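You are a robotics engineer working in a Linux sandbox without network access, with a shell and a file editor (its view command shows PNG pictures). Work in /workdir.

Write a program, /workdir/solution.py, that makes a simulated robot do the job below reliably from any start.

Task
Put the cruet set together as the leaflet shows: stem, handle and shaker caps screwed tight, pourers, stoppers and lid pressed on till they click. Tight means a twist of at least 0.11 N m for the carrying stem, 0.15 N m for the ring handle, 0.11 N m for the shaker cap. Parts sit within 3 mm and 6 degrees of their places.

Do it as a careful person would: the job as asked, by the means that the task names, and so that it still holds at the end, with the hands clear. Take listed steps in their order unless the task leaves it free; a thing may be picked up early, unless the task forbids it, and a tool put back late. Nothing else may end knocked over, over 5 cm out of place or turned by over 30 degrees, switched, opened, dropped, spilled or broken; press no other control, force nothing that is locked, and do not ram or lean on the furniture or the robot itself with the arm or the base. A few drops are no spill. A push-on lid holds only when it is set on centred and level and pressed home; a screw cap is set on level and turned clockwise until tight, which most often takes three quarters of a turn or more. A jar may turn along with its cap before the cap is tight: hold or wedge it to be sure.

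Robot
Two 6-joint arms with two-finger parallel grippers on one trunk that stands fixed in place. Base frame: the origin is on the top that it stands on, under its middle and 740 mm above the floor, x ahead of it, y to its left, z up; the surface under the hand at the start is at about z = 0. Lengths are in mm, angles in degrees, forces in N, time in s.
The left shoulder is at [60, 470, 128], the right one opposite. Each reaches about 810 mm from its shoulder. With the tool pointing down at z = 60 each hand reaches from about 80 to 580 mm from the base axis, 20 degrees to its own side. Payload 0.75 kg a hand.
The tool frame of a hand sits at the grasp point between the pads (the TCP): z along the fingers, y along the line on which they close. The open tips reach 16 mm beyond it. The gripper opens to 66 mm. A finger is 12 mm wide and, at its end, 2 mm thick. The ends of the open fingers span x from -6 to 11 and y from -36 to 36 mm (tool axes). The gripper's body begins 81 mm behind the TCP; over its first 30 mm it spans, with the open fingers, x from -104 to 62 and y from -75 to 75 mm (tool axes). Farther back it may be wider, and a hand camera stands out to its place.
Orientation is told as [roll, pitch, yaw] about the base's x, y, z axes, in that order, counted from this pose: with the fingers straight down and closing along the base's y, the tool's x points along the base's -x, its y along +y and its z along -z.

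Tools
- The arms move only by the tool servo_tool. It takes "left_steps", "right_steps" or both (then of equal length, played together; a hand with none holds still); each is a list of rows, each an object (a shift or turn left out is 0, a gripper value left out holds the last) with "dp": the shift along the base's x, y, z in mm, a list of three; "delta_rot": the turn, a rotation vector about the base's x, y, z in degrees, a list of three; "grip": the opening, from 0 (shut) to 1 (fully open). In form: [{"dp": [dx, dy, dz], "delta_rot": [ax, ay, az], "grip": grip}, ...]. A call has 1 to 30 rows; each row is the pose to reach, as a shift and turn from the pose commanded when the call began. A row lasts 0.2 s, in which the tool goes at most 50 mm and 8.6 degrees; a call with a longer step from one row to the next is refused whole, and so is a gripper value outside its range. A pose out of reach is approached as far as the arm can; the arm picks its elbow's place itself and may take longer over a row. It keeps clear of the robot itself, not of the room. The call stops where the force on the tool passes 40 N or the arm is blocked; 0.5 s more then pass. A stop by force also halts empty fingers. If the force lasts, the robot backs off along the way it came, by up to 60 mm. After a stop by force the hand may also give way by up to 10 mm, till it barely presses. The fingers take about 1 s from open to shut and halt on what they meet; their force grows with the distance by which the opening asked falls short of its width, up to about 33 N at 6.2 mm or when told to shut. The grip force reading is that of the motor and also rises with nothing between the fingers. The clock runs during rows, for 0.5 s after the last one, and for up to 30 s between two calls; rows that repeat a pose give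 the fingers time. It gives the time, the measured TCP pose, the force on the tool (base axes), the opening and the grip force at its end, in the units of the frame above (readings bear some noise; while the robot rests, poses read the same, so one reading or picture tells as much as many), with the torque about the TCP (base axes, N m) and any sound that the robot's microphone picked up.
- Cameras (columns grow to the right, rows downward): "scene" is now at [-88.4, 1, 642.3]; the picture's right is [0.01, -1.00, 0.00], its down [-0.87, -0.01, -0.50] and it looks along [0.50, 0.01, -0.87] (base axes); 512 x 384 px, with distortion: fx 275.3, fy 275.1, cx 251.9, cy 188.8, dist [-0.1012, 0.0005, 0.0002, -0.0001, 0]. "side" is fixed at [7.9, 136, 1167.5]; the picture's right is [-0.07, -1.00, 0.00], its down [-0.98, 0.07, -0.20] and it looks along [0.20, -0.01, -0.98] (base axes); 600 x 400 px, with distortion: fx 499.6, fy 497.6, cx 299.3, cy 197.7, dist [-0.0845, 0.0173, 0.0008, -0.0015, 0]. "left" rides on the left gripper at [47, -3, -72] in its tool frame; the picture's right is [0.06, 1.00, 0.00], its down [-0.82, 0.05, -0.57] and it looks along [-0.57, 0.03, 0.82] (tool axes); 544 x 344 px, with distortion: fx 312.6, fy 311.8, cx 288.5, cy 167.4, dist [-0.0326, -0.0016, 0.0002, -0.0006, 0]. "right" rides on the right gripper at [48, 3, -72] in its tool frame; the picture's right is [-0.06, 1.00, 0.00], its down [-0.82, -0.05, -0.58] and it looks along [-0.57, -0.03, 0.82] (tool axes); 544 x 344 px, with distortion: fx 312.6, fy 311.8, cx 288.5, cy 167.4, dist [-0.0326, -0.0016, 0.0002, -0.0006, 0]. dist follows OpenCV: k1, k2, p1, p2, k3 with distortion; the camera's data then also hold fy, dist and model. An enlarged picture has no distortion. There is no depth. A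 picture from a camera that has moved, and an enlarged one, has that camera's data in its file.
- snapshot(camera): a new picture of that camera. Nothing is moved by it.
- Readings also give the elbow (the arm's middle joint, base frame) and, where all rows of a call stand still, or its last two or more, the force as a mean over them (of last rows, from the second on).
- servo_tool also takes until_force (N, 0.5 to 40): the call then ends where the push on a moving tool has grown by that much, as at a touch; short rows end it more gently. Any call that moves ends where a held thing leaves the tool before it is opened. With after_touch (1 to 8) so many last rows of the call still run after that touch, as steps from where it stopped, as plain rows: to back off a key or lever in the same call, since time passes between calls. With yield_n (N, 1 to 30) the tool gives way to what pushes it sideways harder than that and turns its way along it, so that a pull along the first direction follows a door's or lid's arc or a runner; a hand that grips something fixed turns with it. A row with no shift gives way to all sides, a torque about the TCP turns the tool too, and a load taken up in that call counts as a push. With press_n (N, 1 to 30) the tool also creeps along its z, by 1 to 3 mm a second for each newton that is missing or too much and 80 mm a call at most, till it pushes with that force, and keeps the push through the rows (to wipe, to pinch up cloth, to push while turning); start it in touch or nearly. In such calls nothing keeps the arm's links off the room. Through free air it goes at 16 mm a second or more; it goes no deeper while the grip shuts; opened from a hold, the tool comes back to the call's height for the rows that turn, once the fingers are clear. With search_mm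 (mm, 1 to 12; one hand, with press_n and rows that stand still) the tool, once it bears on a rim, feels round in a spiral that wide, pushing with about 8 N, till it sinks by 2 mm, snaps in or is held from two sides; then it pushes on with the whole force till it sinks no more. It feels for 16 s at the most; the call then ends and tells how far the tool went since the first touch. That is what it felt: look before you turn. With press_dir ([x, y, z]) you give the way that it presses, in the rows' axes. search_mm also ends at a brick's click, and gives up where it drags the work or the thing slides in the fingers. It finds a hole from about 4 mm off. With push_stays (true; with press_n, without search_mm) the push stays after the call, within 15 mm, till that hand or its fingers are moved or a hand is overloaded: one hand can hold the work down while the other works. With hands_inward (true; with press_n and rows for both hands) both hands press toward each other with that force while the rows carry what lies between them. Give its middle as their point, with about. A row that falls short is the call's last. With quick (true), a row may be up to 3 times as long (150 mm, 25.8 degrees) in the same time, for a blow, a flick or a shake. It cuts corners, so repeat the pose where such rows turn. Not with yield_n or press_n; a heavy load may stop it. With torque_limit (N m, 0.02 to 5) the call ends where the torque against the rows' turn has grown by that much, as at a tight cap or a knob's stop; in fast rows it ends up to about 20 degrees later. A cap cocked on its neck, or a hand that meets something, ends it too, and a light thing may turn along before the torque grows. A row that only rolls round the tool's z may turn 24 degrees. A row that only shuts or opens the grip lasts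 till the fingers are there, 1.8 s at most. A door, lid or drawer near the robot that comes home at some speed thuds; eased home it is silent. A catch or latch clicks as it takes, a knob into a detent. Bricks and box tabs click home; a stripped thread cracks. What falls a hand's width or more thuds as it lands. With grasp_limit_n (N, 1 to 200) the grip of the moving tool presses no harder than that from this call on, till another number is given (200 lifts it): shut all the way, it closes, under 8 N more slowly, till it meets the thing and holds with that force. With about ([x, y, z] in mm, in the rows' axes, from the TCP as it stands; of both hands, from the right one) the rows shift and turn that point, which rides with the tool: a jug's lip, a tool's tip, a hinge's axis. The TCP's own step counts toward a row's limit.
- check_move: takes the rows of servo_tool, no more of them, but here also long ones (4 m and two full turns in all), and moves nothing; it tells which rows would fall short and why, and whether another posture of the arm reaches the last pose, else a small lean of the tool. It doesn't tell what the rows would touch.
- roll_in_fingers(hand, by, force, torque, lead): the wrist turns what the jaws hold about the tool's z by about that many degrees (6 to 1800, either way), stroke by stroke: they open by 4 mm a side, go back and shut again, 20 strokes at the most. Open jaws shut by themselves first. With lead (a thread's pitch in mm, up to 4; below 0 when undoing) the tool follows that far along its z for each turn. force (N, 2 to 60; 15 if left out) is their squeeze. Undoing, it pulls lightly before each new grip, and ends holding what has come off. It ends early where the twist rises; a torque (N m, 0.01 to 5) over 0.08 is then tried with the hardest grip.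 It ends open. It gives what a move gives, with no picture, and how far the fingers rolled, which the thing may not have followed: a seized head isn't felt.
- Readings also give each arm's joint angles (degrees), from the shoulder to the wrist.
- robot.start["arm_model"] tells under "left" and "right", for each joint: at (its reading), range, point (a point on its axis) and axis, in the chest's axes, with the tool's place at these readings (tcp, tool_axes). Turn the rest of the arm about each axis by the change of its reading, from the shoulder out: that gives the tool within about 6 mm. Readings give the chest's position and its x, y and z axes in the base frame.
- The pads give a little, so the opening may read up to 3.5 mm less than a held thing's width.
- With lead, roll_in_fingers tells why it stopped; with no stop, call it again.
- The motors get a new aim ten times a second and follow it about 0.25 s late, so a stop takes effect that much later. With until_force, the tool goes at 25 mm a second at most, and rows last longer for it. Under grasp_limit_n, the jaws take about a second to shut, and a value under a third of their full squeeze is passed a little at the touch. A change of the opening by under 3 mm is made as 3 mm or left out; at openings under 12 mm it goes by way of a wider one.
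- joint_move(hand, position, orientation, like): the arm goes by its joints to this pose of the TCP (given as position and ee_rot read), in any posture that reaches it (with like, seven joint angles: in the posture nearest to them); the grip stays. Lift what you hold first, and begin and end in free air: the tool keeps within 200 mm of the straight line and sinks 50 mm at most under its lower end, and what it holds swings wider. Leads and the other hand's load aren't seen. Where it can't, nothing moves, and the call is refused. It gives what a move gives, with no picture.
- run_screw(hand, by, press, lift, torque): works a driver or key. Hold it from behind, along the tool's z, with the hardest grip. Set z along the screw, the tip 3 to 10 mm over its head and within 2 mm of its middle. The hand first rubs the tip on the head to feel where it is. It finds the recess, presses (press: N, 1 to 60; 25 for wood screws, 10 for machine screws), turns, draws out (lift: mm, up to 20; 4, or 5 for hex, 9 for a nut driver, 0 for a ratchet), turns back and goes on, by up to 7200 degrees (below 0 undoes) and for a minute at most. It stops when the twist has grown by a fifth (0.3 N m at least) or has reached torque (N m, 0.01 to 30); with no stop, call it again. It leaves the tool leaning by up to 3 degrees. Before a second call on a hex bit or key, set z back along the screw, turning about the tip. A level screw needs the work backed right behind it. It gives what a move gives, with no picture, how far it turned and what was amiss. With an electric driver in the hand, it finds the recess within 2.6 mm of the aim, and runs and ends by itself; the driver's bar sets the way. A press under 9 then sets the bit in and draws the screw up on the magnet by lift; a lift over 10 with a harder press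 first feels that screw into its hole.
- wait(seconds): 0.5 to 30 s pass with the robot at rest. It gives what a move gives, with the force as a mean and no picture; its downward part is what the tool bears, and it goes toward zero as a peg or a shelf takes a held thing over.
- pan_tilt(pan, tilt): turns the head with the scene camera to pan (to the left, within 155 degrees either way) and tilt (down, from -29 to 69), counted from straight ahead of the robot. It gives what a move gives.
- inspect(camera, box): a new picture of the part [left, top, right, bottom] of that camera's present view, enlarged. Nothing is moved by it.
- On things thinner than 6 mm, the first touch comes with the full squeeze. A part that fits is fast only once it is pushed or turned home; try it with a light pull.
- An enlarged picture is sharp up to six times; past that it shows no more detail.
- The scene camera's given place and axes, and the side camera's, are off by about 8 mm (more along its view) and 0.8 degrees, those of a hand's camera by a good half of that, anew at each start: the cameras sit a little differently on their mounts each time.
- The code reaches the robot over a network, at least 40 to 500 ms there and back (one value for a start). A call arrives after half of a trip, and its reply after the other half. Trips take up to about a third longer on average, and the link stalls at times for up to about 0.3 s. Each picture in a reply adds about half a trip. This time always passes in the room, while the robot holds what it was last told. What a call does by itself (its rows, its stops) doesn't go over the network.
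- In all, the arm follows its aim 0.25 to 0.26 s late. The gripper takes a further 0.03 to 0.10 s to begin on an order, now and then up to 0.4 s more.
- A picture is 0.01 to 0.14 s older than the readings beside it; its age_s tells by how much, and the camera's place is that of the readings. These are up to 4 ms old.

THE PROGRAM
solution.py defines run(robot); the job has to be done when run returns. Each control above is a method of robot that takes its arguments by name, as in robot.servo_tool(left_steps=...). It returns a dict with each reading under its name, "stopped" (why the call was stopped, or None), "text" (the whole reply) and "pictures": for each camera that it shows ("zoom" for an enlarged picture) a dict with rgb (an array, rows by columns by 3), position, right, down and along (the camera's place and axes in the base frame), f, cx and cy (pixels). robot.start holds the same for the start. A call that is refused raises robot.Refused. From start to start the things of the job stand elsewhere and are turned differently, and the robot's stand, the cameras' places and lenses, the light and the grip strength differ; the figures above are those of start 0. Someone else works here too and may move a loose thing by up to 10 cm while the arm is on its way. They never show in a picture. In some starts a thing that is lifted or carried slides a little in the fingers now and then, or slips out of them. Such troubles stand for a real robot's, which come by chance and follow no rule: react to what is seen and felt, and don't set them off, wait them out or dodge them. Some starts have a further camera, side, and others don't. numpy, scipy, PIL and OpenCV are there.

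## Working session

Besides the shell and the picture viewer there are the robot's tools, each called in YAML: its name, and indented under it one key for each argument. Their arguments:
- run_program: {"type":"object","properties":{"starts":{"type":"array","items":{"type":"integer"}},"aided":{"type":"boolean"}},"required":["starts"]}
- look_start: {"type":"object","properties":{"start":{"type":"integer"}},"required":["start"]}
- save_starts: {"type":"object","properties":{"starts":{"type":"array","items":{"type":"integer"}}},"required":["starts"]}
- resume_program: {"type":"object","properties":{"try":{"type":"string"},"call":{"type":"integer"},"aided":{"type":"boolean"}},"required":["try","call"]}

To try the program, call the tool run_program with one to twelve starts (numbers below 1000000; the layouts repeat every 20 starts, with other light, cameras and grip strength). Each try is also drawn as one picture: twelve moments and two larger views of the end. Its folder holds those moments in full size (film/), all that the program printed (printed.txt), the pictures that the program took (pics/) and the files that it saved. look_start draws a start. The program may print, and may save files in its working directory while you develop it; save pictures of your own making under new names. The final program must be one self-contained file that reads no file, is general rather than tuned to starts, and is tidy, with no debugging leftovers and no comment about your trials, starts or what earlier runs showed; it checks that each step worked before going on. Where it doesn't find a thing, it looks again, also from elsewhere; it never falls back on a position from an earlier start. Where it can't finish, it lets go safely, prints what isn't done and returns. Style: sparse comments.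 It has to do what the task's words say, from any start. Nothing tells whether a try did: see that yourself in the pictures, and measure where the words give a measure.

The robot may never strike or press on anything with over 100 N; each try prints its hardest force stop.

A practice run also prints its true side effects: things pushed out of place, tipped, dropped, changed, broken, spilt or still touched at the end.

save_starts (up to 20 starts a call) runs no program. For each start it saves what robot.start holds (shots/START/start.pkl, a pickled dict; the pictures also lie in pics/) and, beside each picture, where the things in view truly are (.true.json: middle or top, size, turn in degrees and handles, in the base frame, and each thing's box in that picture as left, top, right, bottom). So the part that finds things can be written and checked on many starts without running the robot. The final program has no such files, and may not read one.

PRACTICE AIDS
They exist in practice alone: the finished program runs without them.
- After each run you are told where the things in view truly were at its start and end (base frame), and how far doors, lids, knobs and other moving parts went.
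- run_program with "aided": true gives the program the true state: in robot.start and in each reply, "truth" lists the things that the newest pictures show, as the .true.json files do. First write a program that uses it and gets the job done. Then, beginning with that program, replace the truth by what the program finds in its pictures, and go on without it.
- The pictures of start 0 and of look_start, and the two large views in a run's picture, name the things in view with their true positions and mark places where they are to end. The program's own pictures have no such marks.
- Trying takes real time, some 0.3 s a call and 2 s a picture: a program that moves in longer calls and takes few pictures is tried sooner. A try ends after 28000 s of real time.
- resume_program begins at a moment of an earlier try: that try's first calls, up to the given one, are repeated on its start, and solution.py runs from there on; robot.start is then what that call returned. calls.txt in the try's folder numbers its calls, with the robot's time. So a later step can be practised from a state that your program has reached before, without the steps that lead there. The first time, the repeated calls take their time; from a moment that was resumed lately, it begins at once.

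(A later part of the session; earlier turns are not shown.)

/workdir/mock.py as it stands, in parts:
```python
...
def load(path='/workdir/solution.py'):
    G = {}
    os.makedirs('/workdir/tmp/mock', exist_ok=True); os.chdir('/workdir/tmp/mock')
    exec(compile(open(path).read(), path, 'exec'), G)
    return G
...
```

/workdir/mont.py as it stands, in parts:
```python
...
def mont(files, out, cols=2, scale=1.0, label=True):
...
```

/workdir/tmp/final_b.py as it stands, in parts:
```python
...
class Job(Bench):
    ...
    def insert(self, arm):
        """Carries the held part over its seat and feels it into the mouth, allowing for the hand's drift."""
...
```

View /workdir/runs/040_start418/film.png

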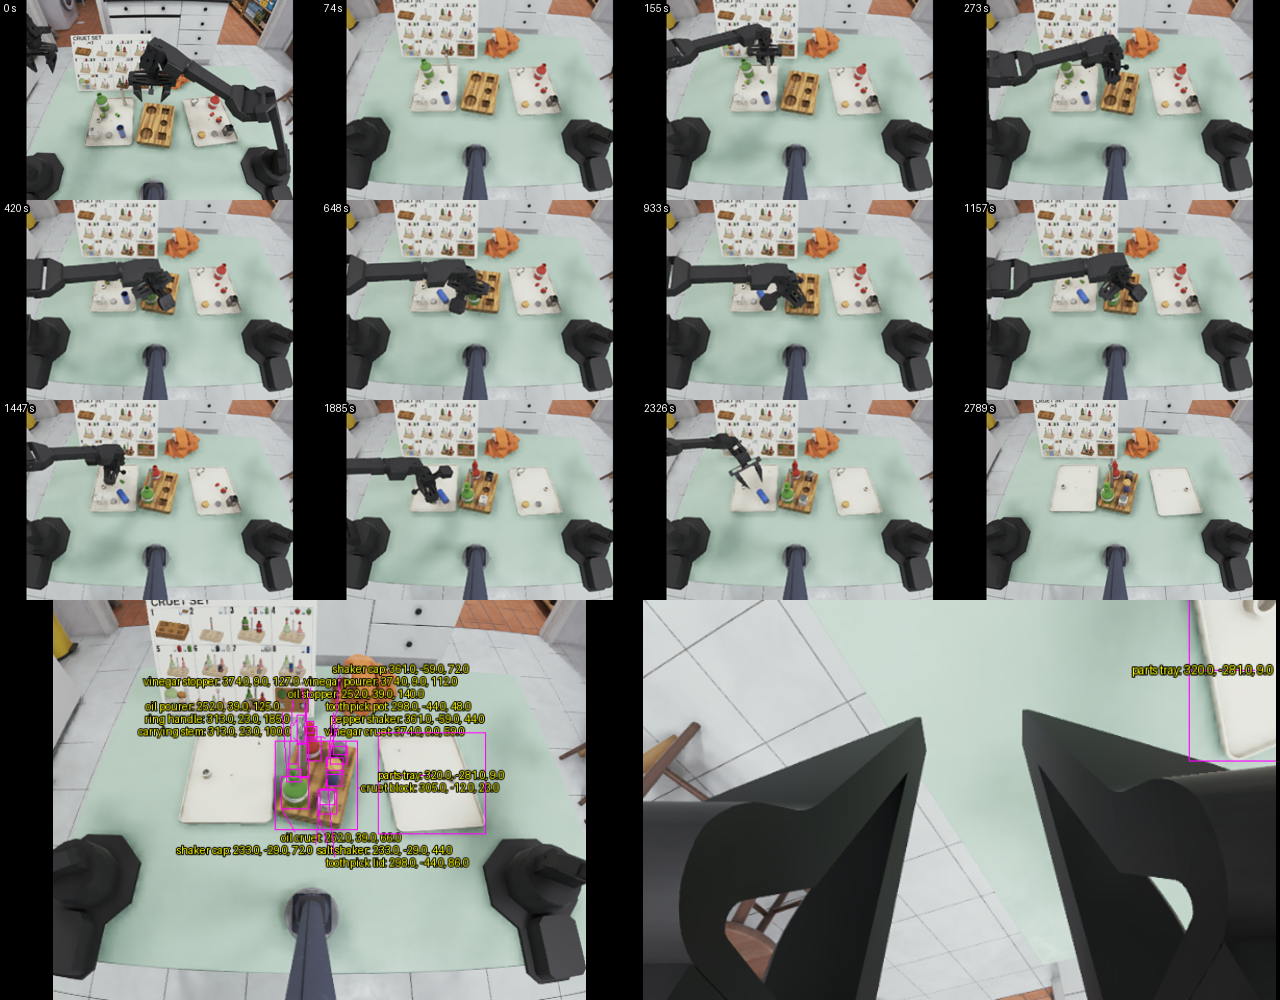

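```bash
cd /workdir; ls runs/040_start418/film; ls runs/040_start418/pics | wc -l; ls runs/040_start418/pics | sed -n 1,20p; awk '$2>330 && $2<700' runs/040_start418/calls.txt | awk '{printf "%s:%s:%s ", $1,$2,substr($4,1,3)} END{print ""}'
```

```text
00_0s.png
01_74s.png
02_155s.png
03_273s.png
04_420s.png
05_648s.png
06_933s.png
07_1157s.png
08_1447s.png
09_1885s.png
10_2326s.png
11_2789s.png
912
000_left.json
000_left.png
000_right.json
000_right.png
000_scene.json
000_scene.png
000_side.json
000_side.png
008_zoom.json
008_zoom.png
009_zoom.json
009_zoom.png
010_zoom.json
010_zoom.png
011_zoom.json
011_zoom.png
012_zoom.json
012_zoom.png
013_zoom.json
013_zoom.png
155:333.2:ser 156:333.3:ins 157:333.5:ins 158:333.6:ins 159:333.8:ins 160:334.0:ins 161:334.1:ins 162:340.0:ser 163:341.9:ser 164:342.1:ins 165:343.0:ser 166:344.0:ser 167:346.0:ser 168:347.3:ser 169:348.7:ser 170:348.8:ins 171:351.7:ser 172:351.8:ins 173:359.5:ser 174:364.3:ser 175:364.5:ins 176:367.0:ins 177:368.3:ser 178:369.4:ser 179:370.4:ser 180:371.4:ser 181:372.4:ser 182:373.9:ser 183:375.5:ser 184:375.6:ins 185:379.1:ser 186:380.1:ser 187:381.1:ser 188:382.2:ser 189:383.2:ser 190:384.6:ser 191:385.7:ser 192:387.5:ser 193:387.6:ins 194:391.2:ser 195:392.2:ser 196:393.2:ser 197:394.3:ser 198:395.3:ser 199:396.8:ser 200:399.0:ser 201:399.1:ins 202:401.8:ins 203:403.1:ser 204:404.2:ser 205:405.2:ser 206:406.3:ser 207:407.7:ser 208:409.4:ser 209:409.5:ins 210:412.8:ser 211:413.8:ser 212:414.8:ser 213:415.9:ser 214:416.9:ser 215:418.5:ser 216:420.1:ser 217:420.2:ins 218:424.5:ser 219:425.5:ser 220:426.9:ser 221:429.2:ser 222:429.3:ins 223:432.7:ins 224:434.1:ser 225:435.1:ser 226:436.1:ser 227:437.6:ser 228:439.3:ser 229:439.4:ins 230:443.2:ser 231:444.3:ser 232:445.7:ser 233:447.4:ser 234:447.5:ins 235:451.5:ser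 236:452.6:ser 237:454.0:ser 238:456.2:ser 239:456.4:ins 240:460.8:ser 241:461.0:ins 242:463.7:ser 243:468.2:ser 244:471.8:ser 245:472.0:ins 246:472.2:ins 247:472.4:ins 248:472.6:ins 249:472.8:ins 250:472.9:ins 251:475.9:ins 252:483.1:ser 253:487.1:ser 254:487.2:ins 255:491.9:ser 256:492.0:ins 257:493.6:ser 258:495.1:ser 259:496.1:ser 260:497.4:ser 261:498.3:joi 262:502.4:ser 263:506.5:ser 264:506.6:ins 265:506.8:ins 266:506.9:ins 267:507.1:ins 268:507.3:ins 269:507.5:ins 270:510.5:ins 271:518.0:ser 272:522.4:ser 273:522.5:ins 274:525.7:ins 275:527.3:ser 276:528.3:ser 277:529.4:ser 278:530.7:ser 279:532.0:ser 280:532.9:joi 281:533.0:ins 282:540.5:ser 283:544.9:ser 284:545.0:ins 285:549.5:ser 286:550.7:ser 287:551.6:joi 288:554.2:ser 289:554.4:ins 290:554.5:ins 291:554.7:ins 292:554.9:ins 293:555.0:ins 294:555.2:ins 295:559.2:ins 296:562.4:ins 297:568.2:ser 298:568.3:ins 299:572.4:ser 300:573.7:ser 301:574.5:joi 302:577.0:ser 303:577.1:ins 304:577.3:ins 305:577.5:ins 306:577.6:ins 307:577.8:ins 308:578.0:ins 309:581.9:ins 310:585.2:ins 311:593.9:ser 312:594.0:ins 313:598.6:ser 314:599.8:ser 315:600.6:joi 316:600.8:ins 317:609.3:ser 318:609.5:ins 319:613.9:ser 320:615.0:ser 321:616.2:ser 322:617.2:joi 323:621.2:ser 324:625.0:ser 325:625.1:ins 326:625.3:ins 327:625.5:ins 328:625.6:ins 329:625.8:ins 330:626.0:ins 331:629.2:ins 332:636.6:ser 333:641.1:ser 334:641.2:ins 335:646.0:ser 336:646.1:ins 337:647.6:ser 338:648.7:ser 339:649.7:ser 340:650.7:ser 341:652.2:ser 342:653.8:ser 343:653.9:ins 344:658.2:ser 345:659.2:ser 346:660.7:ser 347:662.3:ser 348:662.5:ins 349:666.8:ser 350:667.9:ser 351:669.1:ser 352:670.3:ser 353:671.2:joi 354:673.6:ser 355:678.0:ser 356:681.8:ser 357:682.0:ins 358:682.1:ins 359:682.3:ins 360:682.5:ins 361:682.7:ins 362:682.9:ins 363:685.5:ins 364:691.9:ser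 365:695.5:ser 366:695.6:ins 367:698.4:ins 
```

```bash
cd /workdir; cat mont.py; cat runs/040_start418/pics/008_zoom.json; ls runs/040_start418/pics/*.png | xargs -n1 basename | sed 's/_zoom.png//' | tr '\n' ' ' | cut -c1-1500; cat src/devhook.py
```

```text
import sys, cv2, numpy as np
def mont(files, out, cols=2, scale=1.0, label=True):
    ims=[cv2.imread(f) if isinstance(f,str) else f for f in files]
    ims=[cv2.resize(i,None,fx=scale,fy=scale,interpolation=cv2.INTER_CUBIC if scale>1 else cv2.INTER_AREA) for i in ims]
    h=max(i.shape[0] for i in ims); w=max(i.shape[1] for i in ims)
    rows=(len(ims)+cols-1)//cols
    M=np.zeros((rows*h,cols*w,3),np.uint8)
    for k,i in enumerate(ims):
        r,c=divmod(k,cols)
        i=i.copy()
        if label and isinstance(files[k],str):
            p=files[k].split('/')
            t=(p[-3][-8:]+'/' if len(p)>2 else '')+p[-1][:-4]
            cv2.putText(i,t,(2,12),cv2.FONT_HERSHEY_SIMPLEX,0.4,(0,0,0),3);cv2.putText(i,t,(2,12),cv2.FONT_HERSHEY_SIMPLEX,0.4,(0,255,255),1)
        M[r*h:r*h+i.shape[0],c*w:c*w+i.shape[1]]=i
    cv2.imwrite(out,M)
if __name__=='__main__':
    mont(sys.argv[4:],sys.argv[1],int(sys.argv[2]),float(sys.argv[3]))
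{"position": [-88.0, 0.0, 642.7], "right": [-0.0001, -1.0, 0.0], "down": [-0.8649, 0.0001, -0.5019], "along": [0.5019, -0.0001, -0.8649], "f": 814.0, "cx": 635.8, "cy": 367.7, "age_s": 0.032}000_left.png 000_right.png 000_scene.png 000_side.png 008 009 010 011 012 013 016 020 022 025 028 030 033 037 041 043 046 049 051 054 058 059 060 061 062 063 064 066 067 068 069 070 074 081 083 086 087 099 1000 1004 1017 1018 1019 1020 1021 1022 1025 1027 1033 1035 1037 1039 103 1048 1059 1063 1078 1079 1080 1081 1082 1083 1086 1092 1094 1096 1097 1108 1112 111 1124 1125 1126 1127 1128 1129 1132 1138 1140 1143 1144 1151 1162 1165 1166 1167 1168 1169 1170 1173 1179 1181 1183 1185 1193 1202 1212 1214 1215 1216 1217 1218 1219 1223 1229 1231 1233 1234 123 1243 1254 1257 1258 1259 1260 1261 1262 1265 1267 1270 1274 1275 1281 1283 1286 1295 1296 1302 1304 1307 1308 1320 1323 1329 1337 1344 1351 1357 135 1376 1378 1379 1380 1381 1382 1383 1386 1392 1394 1396 1397 1408 1411 1417 1426 1433 1441 1462 1464 1465 1466 1467 1468 1469 146 1472 1474 1477 1481 1487 1489 1491 1492 1501 1514 1517 1518 1519 1520 1521 1522 1525 1531 1533 1535 1536 1548 1550 1551 1552 1553 1554 1555 1558 1564 1569 1570 1571 1572 1573 1574 1578 157 1580 1583 1586 1587 1593 1595 1597 1610 1611 1618 1620 1623 1625 1633 1647 1650 1656 1666 1673 1681 1689 1696 1704 1713 1733 1742 1744 1745 1746 1747 1748 1749 183 185 186 187 188 189 190 194 200 202 206 207 215 225 233 235 242 250 256 257 263 269 274 276 281 282 283 284 285 286 287 290 292 301 302 303 304 305 306 307 311 312 319 322 328 329 330 331 332 333 334 335 337 342 343 344 345 346 347 348 350 352 356 358 366 367 368 369 370 371 372 375 377 385 390 400 401 402 403


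# ---------------------------------------------------------------- development only
import pickle, os, time, sys, traceback
np.set_printoptions(precision=1, suppress=True, linewidth=250)
_trace = open('trace.txt', 'w')
def log(*a):
    print(*a, file=_trace, flush=True)
SHARES, PLAN, SPY = [], [], [None]
def _things(tr):
    tr = tr['things'] if isinstance(tr, dict) else tr
    if tr and isinstance(tr[0], list): tr = tr[0]
    return [t for t in tr or [] if 'size' in t]
class Spy:
    def __init__(s, robot):
        s.r = robot; s.n = 0; s.start = robot.start; s.Refused = robot.Refused; s.truth = {}; s.t = 0
        s.learn(robot.start.get('truth'))
        if not s.start.get('pictures') or 'scene' not in s.start['pictures']:
            s.start = dict(s.start, pictures={k: dict(v, rgb=np.zeros(v['rgb'].shape[:2] + (3,), np.uint8)) for k, v in pickle.load(open(RESUME[0] + '/lenses.pkl', 'rb')).items()})
        pickle.dump({k: dict(v, rgb=np.zeros(v['rgb'].shape[:2] + (0,), np.uint8)) for k, v in s.start['pictures'].items()}, open('lenses.pkl', 'wb'))
    def learn(s, tr):
        new = {}
        for t in _things(tr): new.setdefault(t['name'], []).append(dict(t, n=s.n))
        for k, v in new.items():
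            old = [t for t in s.truth.get(k, []) if k == 'shaker cap' and len(v) < 2 and t['n'] > s.n - 7 and t['centre'] != v[0]['centre']]
            s.truth[k] = v + old[:1]
    def __getattr__(s, name):
        f = getattr(s.r, name)
        def call(**kw):
            s.n += 1
            r = f(**kw)
            s.learn(r.get('truth')); s.t = r.get('t', s.t)
            if name not in ('inspect', 'snapshot'):
                h = kw.get('hand') or ('left' if 'left_steps' in kw else 'right')
                rows = kw.get(h + '_steps', [{}])
                o = {k: v for k, v in kw.items() if 'steps' not in k and k not in ('like', 'position', 'orientation', 'hand', 'grasp_limit_n')}
                last = {k: np.round(v, 1).tolist() for k, v in rows[-1].items()}
                if h + '_position' in r:
                    log(f"#{s.n} t={r['t']} {name} {h} n={len(rows)} {list(last.values())} {o or ''} -> p={r[h+'_position']} r={r[h+'_ee_rot']} F={r[h+'_contact_force']} M={r[h+'_torque']} w={r[h+'_width']} g={r[h+'_grip_force']}", 'STOP' if r['stopped'] else '')
                extra = [l for l in r['text'].split('\n') if l and not l.startswith(('left_', 'right_', 't:', 'chest', 'head pan', 'truth')) and 'joints allow' not in l]
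                if extra: log('     TEXT', ' | '.join(extra)[:400])
            return r
        return call
_refine = refine
_count = [0]
os.makedirs('fits', exist_ok=True)
def _kinds(shapes): return [k for k, g in globals().items() if isinstance(g, Kind) and g.shapes is shapes]
def _jpg(rgb, q=95): return cv2.imencode('.jpg', rgb, [cv2.IMWRITE_JPEG_QUALITY, q, cv2.IMWRITE_JPEG_SAMPLING_FACTOR, cv2.IMWRITE_JPEG_SAMPLING_FACTOR_444])[1]
def refine(views, shapes, guess, prior, others=(), search=0.0, start=None):
    f = _refine(views, shapes, guess, prior, others, search, start)
    if not search and start is not None:
        _count[0] += 1
        v = views[0]
        pickle.dump(dict(jpg=_jpg(v.rgb), f=v.f, centre=v.centre, camera=v.camera, covered=cv2.imencode('.png', v.covered)[1], kind=_kinds(shapes), guess=guess, prior=prior, pose=f.pose, share=f.share,
                         others=[(_kinds(o)[0], T) for o, T in others]), open(f'fits/{_count[0]:03d}.pkl', 'wb'))
        log(f'   fit {_count[0]} {_kinds(shapes)[0]} call {SPY[0].n} share {f.share:.2f} n {f.count} moved', pose_gap(f.pose, guess), 'at', f.pose[:3, 3])
    return f
_survey = Bench.survey
def survey(self, view):
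    t0 = time.process_time()
    try: _survey(self, view)
    finally:
        pickle.dump(dict(jpg=_jpg(view.rgb, 90), f=view.f, centre=view.centre, camera=view.camera, covered=cv2.imencode('.png', view.covered)[1], truth=SPY[0].truth,
                         things=[(t.name, _kinds(t.kind.shapes)[0], t.pose) for t in self.things()]), open(f'fits/s{SPY[0].n:04d}.pkl', 'wb'))
        bad = [(t.name, TRUE(t)) for t in self.things() if t.kind is not TRAY and ERROR(t) > 5]
        log('SURVEY call', SPY[0].n, 't', SPY[0].t, f'cpu {time.process_time() - t0:.1f}', 'unknown', [n for n, p in self.parts.items() if p.pose is None], 'off', bad)
Bench.survey = survey
def STUDIED(job, part, views):
    pickle.dump(dict(views=[dict(jpg=_jpg(v.rgb), f=v.f, centre=v.centre, camera=v.camera, covered=cv2.imencode('.png', v.covered)[1]) for v in views if v], truth=SPY[0].truth, name=part.name,
                     things=[(t.name, _kinds(t.kind.shapes)[0], t.pose) for t in job.things()]), open(f'fits/t{SPY[0].n:04d}.pkl', 'wb'))
    return f'call {SPY[0].n} views {[int(bool(v)) for v in views]}'
ALIAS = {'stem': 'carrying stem', 'pot': 'toothpick pot', 'lid': 'toothpick lid', 'ring': 'ring handle', 'block': 'cruet block', 'salt cap': 'shaker cap', 'pepper cap': 'shaker cap'}
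def _true(thing, T):
    T = thing.pose if T is None else T
    c = SPY[0].truth.get(ALIAS.get(thing.name, thing.name))
    if not c or T is None: return None, None
    mid = apply(T, (23 if thing.kind is BLOCK else thing.kind.height / 2) * Z)
    t = min(c, key=lambda t: np.linalg.norm(mid - t['centre']))
    return t, mid - t['centre']
def ERROR(thing):
    t, e = _true(thing, None)
    return np.linalg.norm(e) if t else 0
def TRUE(thing, T=None):
    t, e = _true(thing, T)
    return f"<{thing.name} {t['centre'][0]:.0f},{t['centre'][1]:.0f} z{t['foot_top_z'][0]:.0f}-{t['foot_top_z'][1]:.0f} y{t['yaw']:.0f} t{t['tilt']} err {e}{' old' * (t['n'] < SPY[0].n - 7)}>" if t else ''
def checkpoint(job, tag):
    name = lambda t: t and t.name
    S = dict(arms=[(a.offsets, a.mount, a.nominal, a.in_hand, name(a.load), a.aim, a.trim, a.drive, a.adrift) for a in job.arms], flat=[t.pose for t in (job.block, *job.trays, *job.cups)], head=job.head_error,
             parts={n: (p.pose, name(p.base), p.place, p.turned, p.snapped, p.done, p.held_before) for n, p in job.parts.items()}, n=SPY[0].n)
    pickle.dump(S, open(f'cp_{tag}.pkl', 'wb')); log('CHECKPOINT', tag, 'call', SPY[0].n, 't', SPY[0].t)
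def restore(robot, path):
    job = Job(robot); S = pickle.load(open(path, 'rb')); get = lambda n: n and job.parts.get(n, job.block)
    robot.n = S['n']; job.head_error = S['head']
    for t, T in zip((job.block, *job.trays, *job.cups), S['flat']): t.pose = T
    for n, s in S['parts'].items(): p = job.parts[n]; p.pose, p.base, p.place, p.turned, p.snapped, p.done, p.held_before = s[0], get(s[1]), *(s + s[-1:])[2:7]
    for a, s in zip(job.arms, S['arms']): a.offsets, a.mount, a.nominal, a.in_hand = s[:4]; a.load = get(s[4]); a.aim, a.trim, a.drive, a.adrift = s[5:]
    return job
RESUME = []
_run = run
def run(robot):
    robot = SPY[0] = Spy(robot)
    try:
        if RESUME:
            job = restore(robot, f'{RESUME[0]}/cp_{RESUME[1]}.pkl')
            for n in RESUME[2:]: job.persist(job.mount, job.parts[n])
            if not RESUME[2:]: job.assemble()
            job.persist(job.withdraw, False)
        else: _run(robot)
    except Exception:
        log(traceback.format_exc()); raise
    log('END t', robot.t, 'cpu', time.process_time())
```

```bash
cd /workdir; cat > tmp/x.py <<'E'
import glob,re,os,sys
sys.path.insert(0,'/workdir')
from mont import mont
d='runs/040_start418'
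calls=[l.split() for l in open(d+'/calls.txt')]
ins=[(int(c[0]),float(c[1])) for c in calls if len(c)>3 and c[3]=='inspect']
pics=sorted(glob.glob(d+'/pics/*_zoom.png'),key=lambda f:int(os.path.basename(f).split('_')[0]))
print(len(ins),len(pics))
m=dict(zip([i[0] for i in ins],pics))
print([(k,os.path.basename(v)[:-9]) for k,v in m.items() if 160<k<420])
mont([m[k] for k in (170,172,175,176,184,193,201,202,209,217,222,223,229,234,239,241)],'tmp/a.png',4,0.5)
E
python3 - < tmp/x.py
```

```text
452 452
[(161, '190'), (164, '194'), (170, '200'), (172, '202'), (175, '206'), (176, '207'), (184, '215'), (193, '225'), (201, '233'), (202, '235'), (209, '242'), (217, '250'), (222, '256'), (223, '257'), (229, '263'), (234, '269'), (239, '274'), (241, '276'), (245, '281'), (246, '282'), (247, '283'), (248, '284'), (249, '285'), (250, '286'), (251, '287'), (254, '290'), (256, '292'), (264, '301'), (265, '302'), (266, '303'), (267, '304'), (268, '305'), (269, '306'), (270, '307'), (273, '311'), (274, '312'), (281, '319'), (284, '322'), (289, '328'), (290, '329'), (291, '330'), (292, '331'), (293, '332'), (294, '333'), (295, '334'), (296, '335'), (298, '337'), (303, '342'), (304, '343'), (305, '344'), (306, '345'), (307, '346'), (308, '347'), (309, '348'), (310, '350'), (312, '352'), (316, '356'), (318, '358'), (325, '366'), (326, '367'), (327, '368'), (328, '369'), (329, '370'), (330, '371'), (331, '372'), (334, '375'), (336, '377'), (343, '385'), (348, '390'), (357, '400'), (358, '401'), (359, '402'), (360, '403'), (361, '404'), (362, '405'), (363, '406'), (366, '409'), (367, '410'), (372, '415'), (374, '417'), (380, '424'), (381, '425'), (382, '426'), (383, '427'), (384, '428'), (385, '429'), (386, '430'), (389, '433'), (391, '435'), (398, '442'), (404, '449'), (410, '455'), (411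, '456')]
```

View /workdir/tmp/a.png

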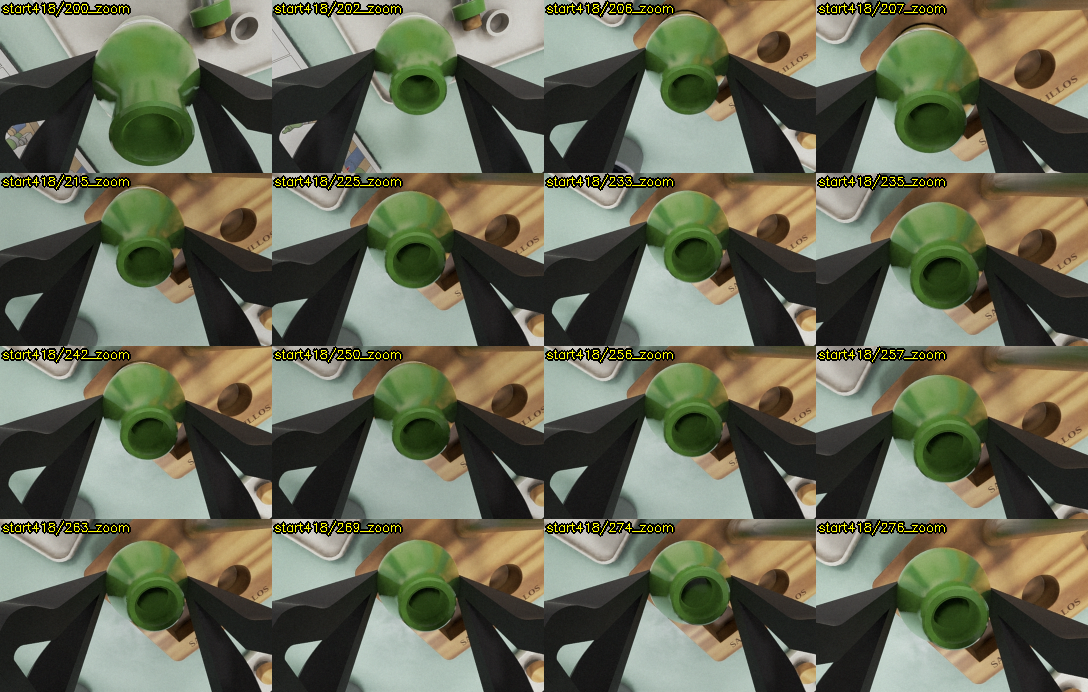

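```bash
cd /workdir; cat > tmp/x.py <<'E'
import glob,re,os,sys
sys.path.insert(0,'/workdir')
from mont import mont
d='runs/040_start418'
calls=[l.split() for l in open(d+'/calls.txt')]
ins=[(int(c[0]),float(c[1])) for c in calls if len(c)>3 and c[3]=='inspect']
pics=sorted(glob.glob(d+'/pics/*_zoom.png'),key=lambda f:int(os.path.basename(f).split('_')[0]))
import json
m=dict(zip([i[0] for i in ins],pics))
hand=[k for k in m if 245<k<760 and abs(json.load(open(m[k][:-3]+'json'))['position'][2]-642)>15]
print(len(hand),[(k,os.path.basename(m[k])[:-9]) for k in hand])
mont([m[k] for k in hand[:30]],'tmp/a.png',5,0.5)
E
python3 - < tmp/x.py; grep -n joint_move runs/040_start418/calls.txt | cut -d: -f2 | tr '\n' ';'; grep -n -A22 "^OIL\b\|^OIL =" src/model.py | head -70
```

```text
92 [(251, '287'), (254, '290'), (256, '292'), (270, '307'), (273, '311'), (274, '312'), (281, '319'), (284, '322'), (295, '334'), (296, '335'), (298, '337'), (309, '348'), (310, '350'), (312, '352'), (316, '356'), (318, '358'), (331, '372'), (334, '375'), (336, '377'), (343, '385'), (348, '390'), (363, '406'), (366, '409'), (367, '410'), (372, '415'), (374, '417'), (386, '430'), (389, '433'), (391, '435'), (398, '442'), (404, '449'), (410, '455'), (411, '456'), (420, '465'), (426, '471'), (434, '480'), (436, '482'), (446, '492'), (454, '500'), (462, '509'), (463, '510'), (470, '517'), (475, '522'), (481, '528'), (483, '530'), (492, '540'), (500, '548'), (507, '555'), (508, '556'), (517, '565'), (525, '574'), (533, '582'), (534, '583'), (543, '592'), (551, '600'), (559, '608'), (560, '609'), (568, '618'), (576, '626'), (584, '634'), (594, '644'), (596, '647'), (597, '648'), (605, '656'), (613, '664'), (621, '672'), (622, '673'), (630, '681'), (638, '690'), (644, '696'), (645, '697'), (654, '706'),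 (665, '717'), (676, '728'), (677, '729'), (683, '736'), (688, '741'), (694, '747'), (695, '748'), (701, '754'), (709, '762'), (717, '770'), (718, '771'), (721, '775'), (723, '777'), (739, '793'), (742, '796'), (746, '800'), (750, '805'), (751, '806'), (757, '812'), (759, '814')]
2 2.1 s joint_move;4 5.4 s joint_move;261 498.3 s joint_move;280 532.9 s joint_move;287 551.6 s joint_move;301 574.5 s joint_move;315 600.6 s joint_move;322 617.2 s joint_move;353 671.2 s joint_move;371 703.1 s joint_move;378 718.6 s joint_move;68:OIL = bottle(27.45, 59.3, 12.4, 92.4, 9.05, 105, (44, 59.3), 42)
69-VINEGAR = bottle(24.45, 49.2, 10.9, 79.5, 7.6, 92, (31, 47.1), 38)
70-POURERS = OIL_POURER, VINEGAR_POURER = pourer(8.1, 4.0), pourer(6.6, 3.25)
71-STOPPERS = OIL_STOPPER, VINEGAR_STOPPER = stopper(4.4), stopper(3.7)
72-SHAKER = Kind([Slab(16.9, 16.9, 2, 0, 50), Lathe([(12.1, 50, 1), (12.1, 60, 0), (11, 62, 1)], rings=[(8.85, 62)])],
73-              [(17, 0, 50), (12.2, 50, 62)], hold=(43, 33.8), period=90)
74-POT = Kind([Lathe([(16, 0, 1), (16, 70, 1)], rings=[(12.8, 70)])], [(16.2, 0, 70)], hold=(57, 32))
75-STEM = Kind([Lathe([(11, 0, 0), (11, 14, 0), (8, 18.5, 0), (8, 119.5, 0), (7.4, 120.1, 1), (2.9, 120.1, 0),
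76-                    (2.9, 129.4, 0), (2.3, 130, 1)])], [(11, 0, 16), (8, 16, 130)], hold=(52, 16),
77-            core=filling(6, 0, 120))
78-CAP = Kind([Lathe([(15, 0, 1), (15, 12, 0), (13, 14.6, 1)], rings=[(12.4, 0)])], [(15.1, 0, 14.6)], hold=(8.5, 30))
79-LID = Kind([Lathe([(12.5, 0, 0), (12.5, 8, 1), (17, 8, 1), (17, 17.3, 0), (16.5, 18.5, 0), (15.3, 19, 0)])],
80-           [(12.5, 0, 8), (17, 8, 19)], hold=(14, 34))
81-RING = Kind([Lathe([(9, 0, 0), (9, 13, 0), (5, 15, 0), (5, 17, 0)]), Hoop(19, 3.5, 37)],
82-            [(9, 0, 14), (23, 14, 60)], hold=(8.5, 18), period=180,
83-            core=circle(19, 0, 8)[0][:, [0, 2, 1]] + 37 * Z)
84-HOOP = Kind(RING.shapes, RING.bulk, hold=(37, 45), period=180)
85-CUP = Kind([Lathe([(10.3, 0, 0), (10.3, 13, 1)], rings=[(6.8, 13)])], [(10.3, 0, 13)])
86-BLOCK = Kind([Slab(*BLOCK_HALF, 8, 0, BLOCK_TOP, POCKETS),
87-              Lathe([(2.9, BLOCK_TOP, 0), (2.9, 46, 1)], at=SEATS['stem'])],
88-             [(105, 0, BLOCK_TOP)], period=360, core=sheet(97, 67, BLOCK_TOP))
89-TRAY = Kind([Slab(*TRAY_HALF, 12, TRAY_RIM - 1, TRAY_RIM)], [(135, 0, TRAY_RIM)], period=180, core=sheet(122, 92, 10))
90-PEGS = [(0, 0, 0), *itertools.product((-90, 90), (-61, 61), (0,))]
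```

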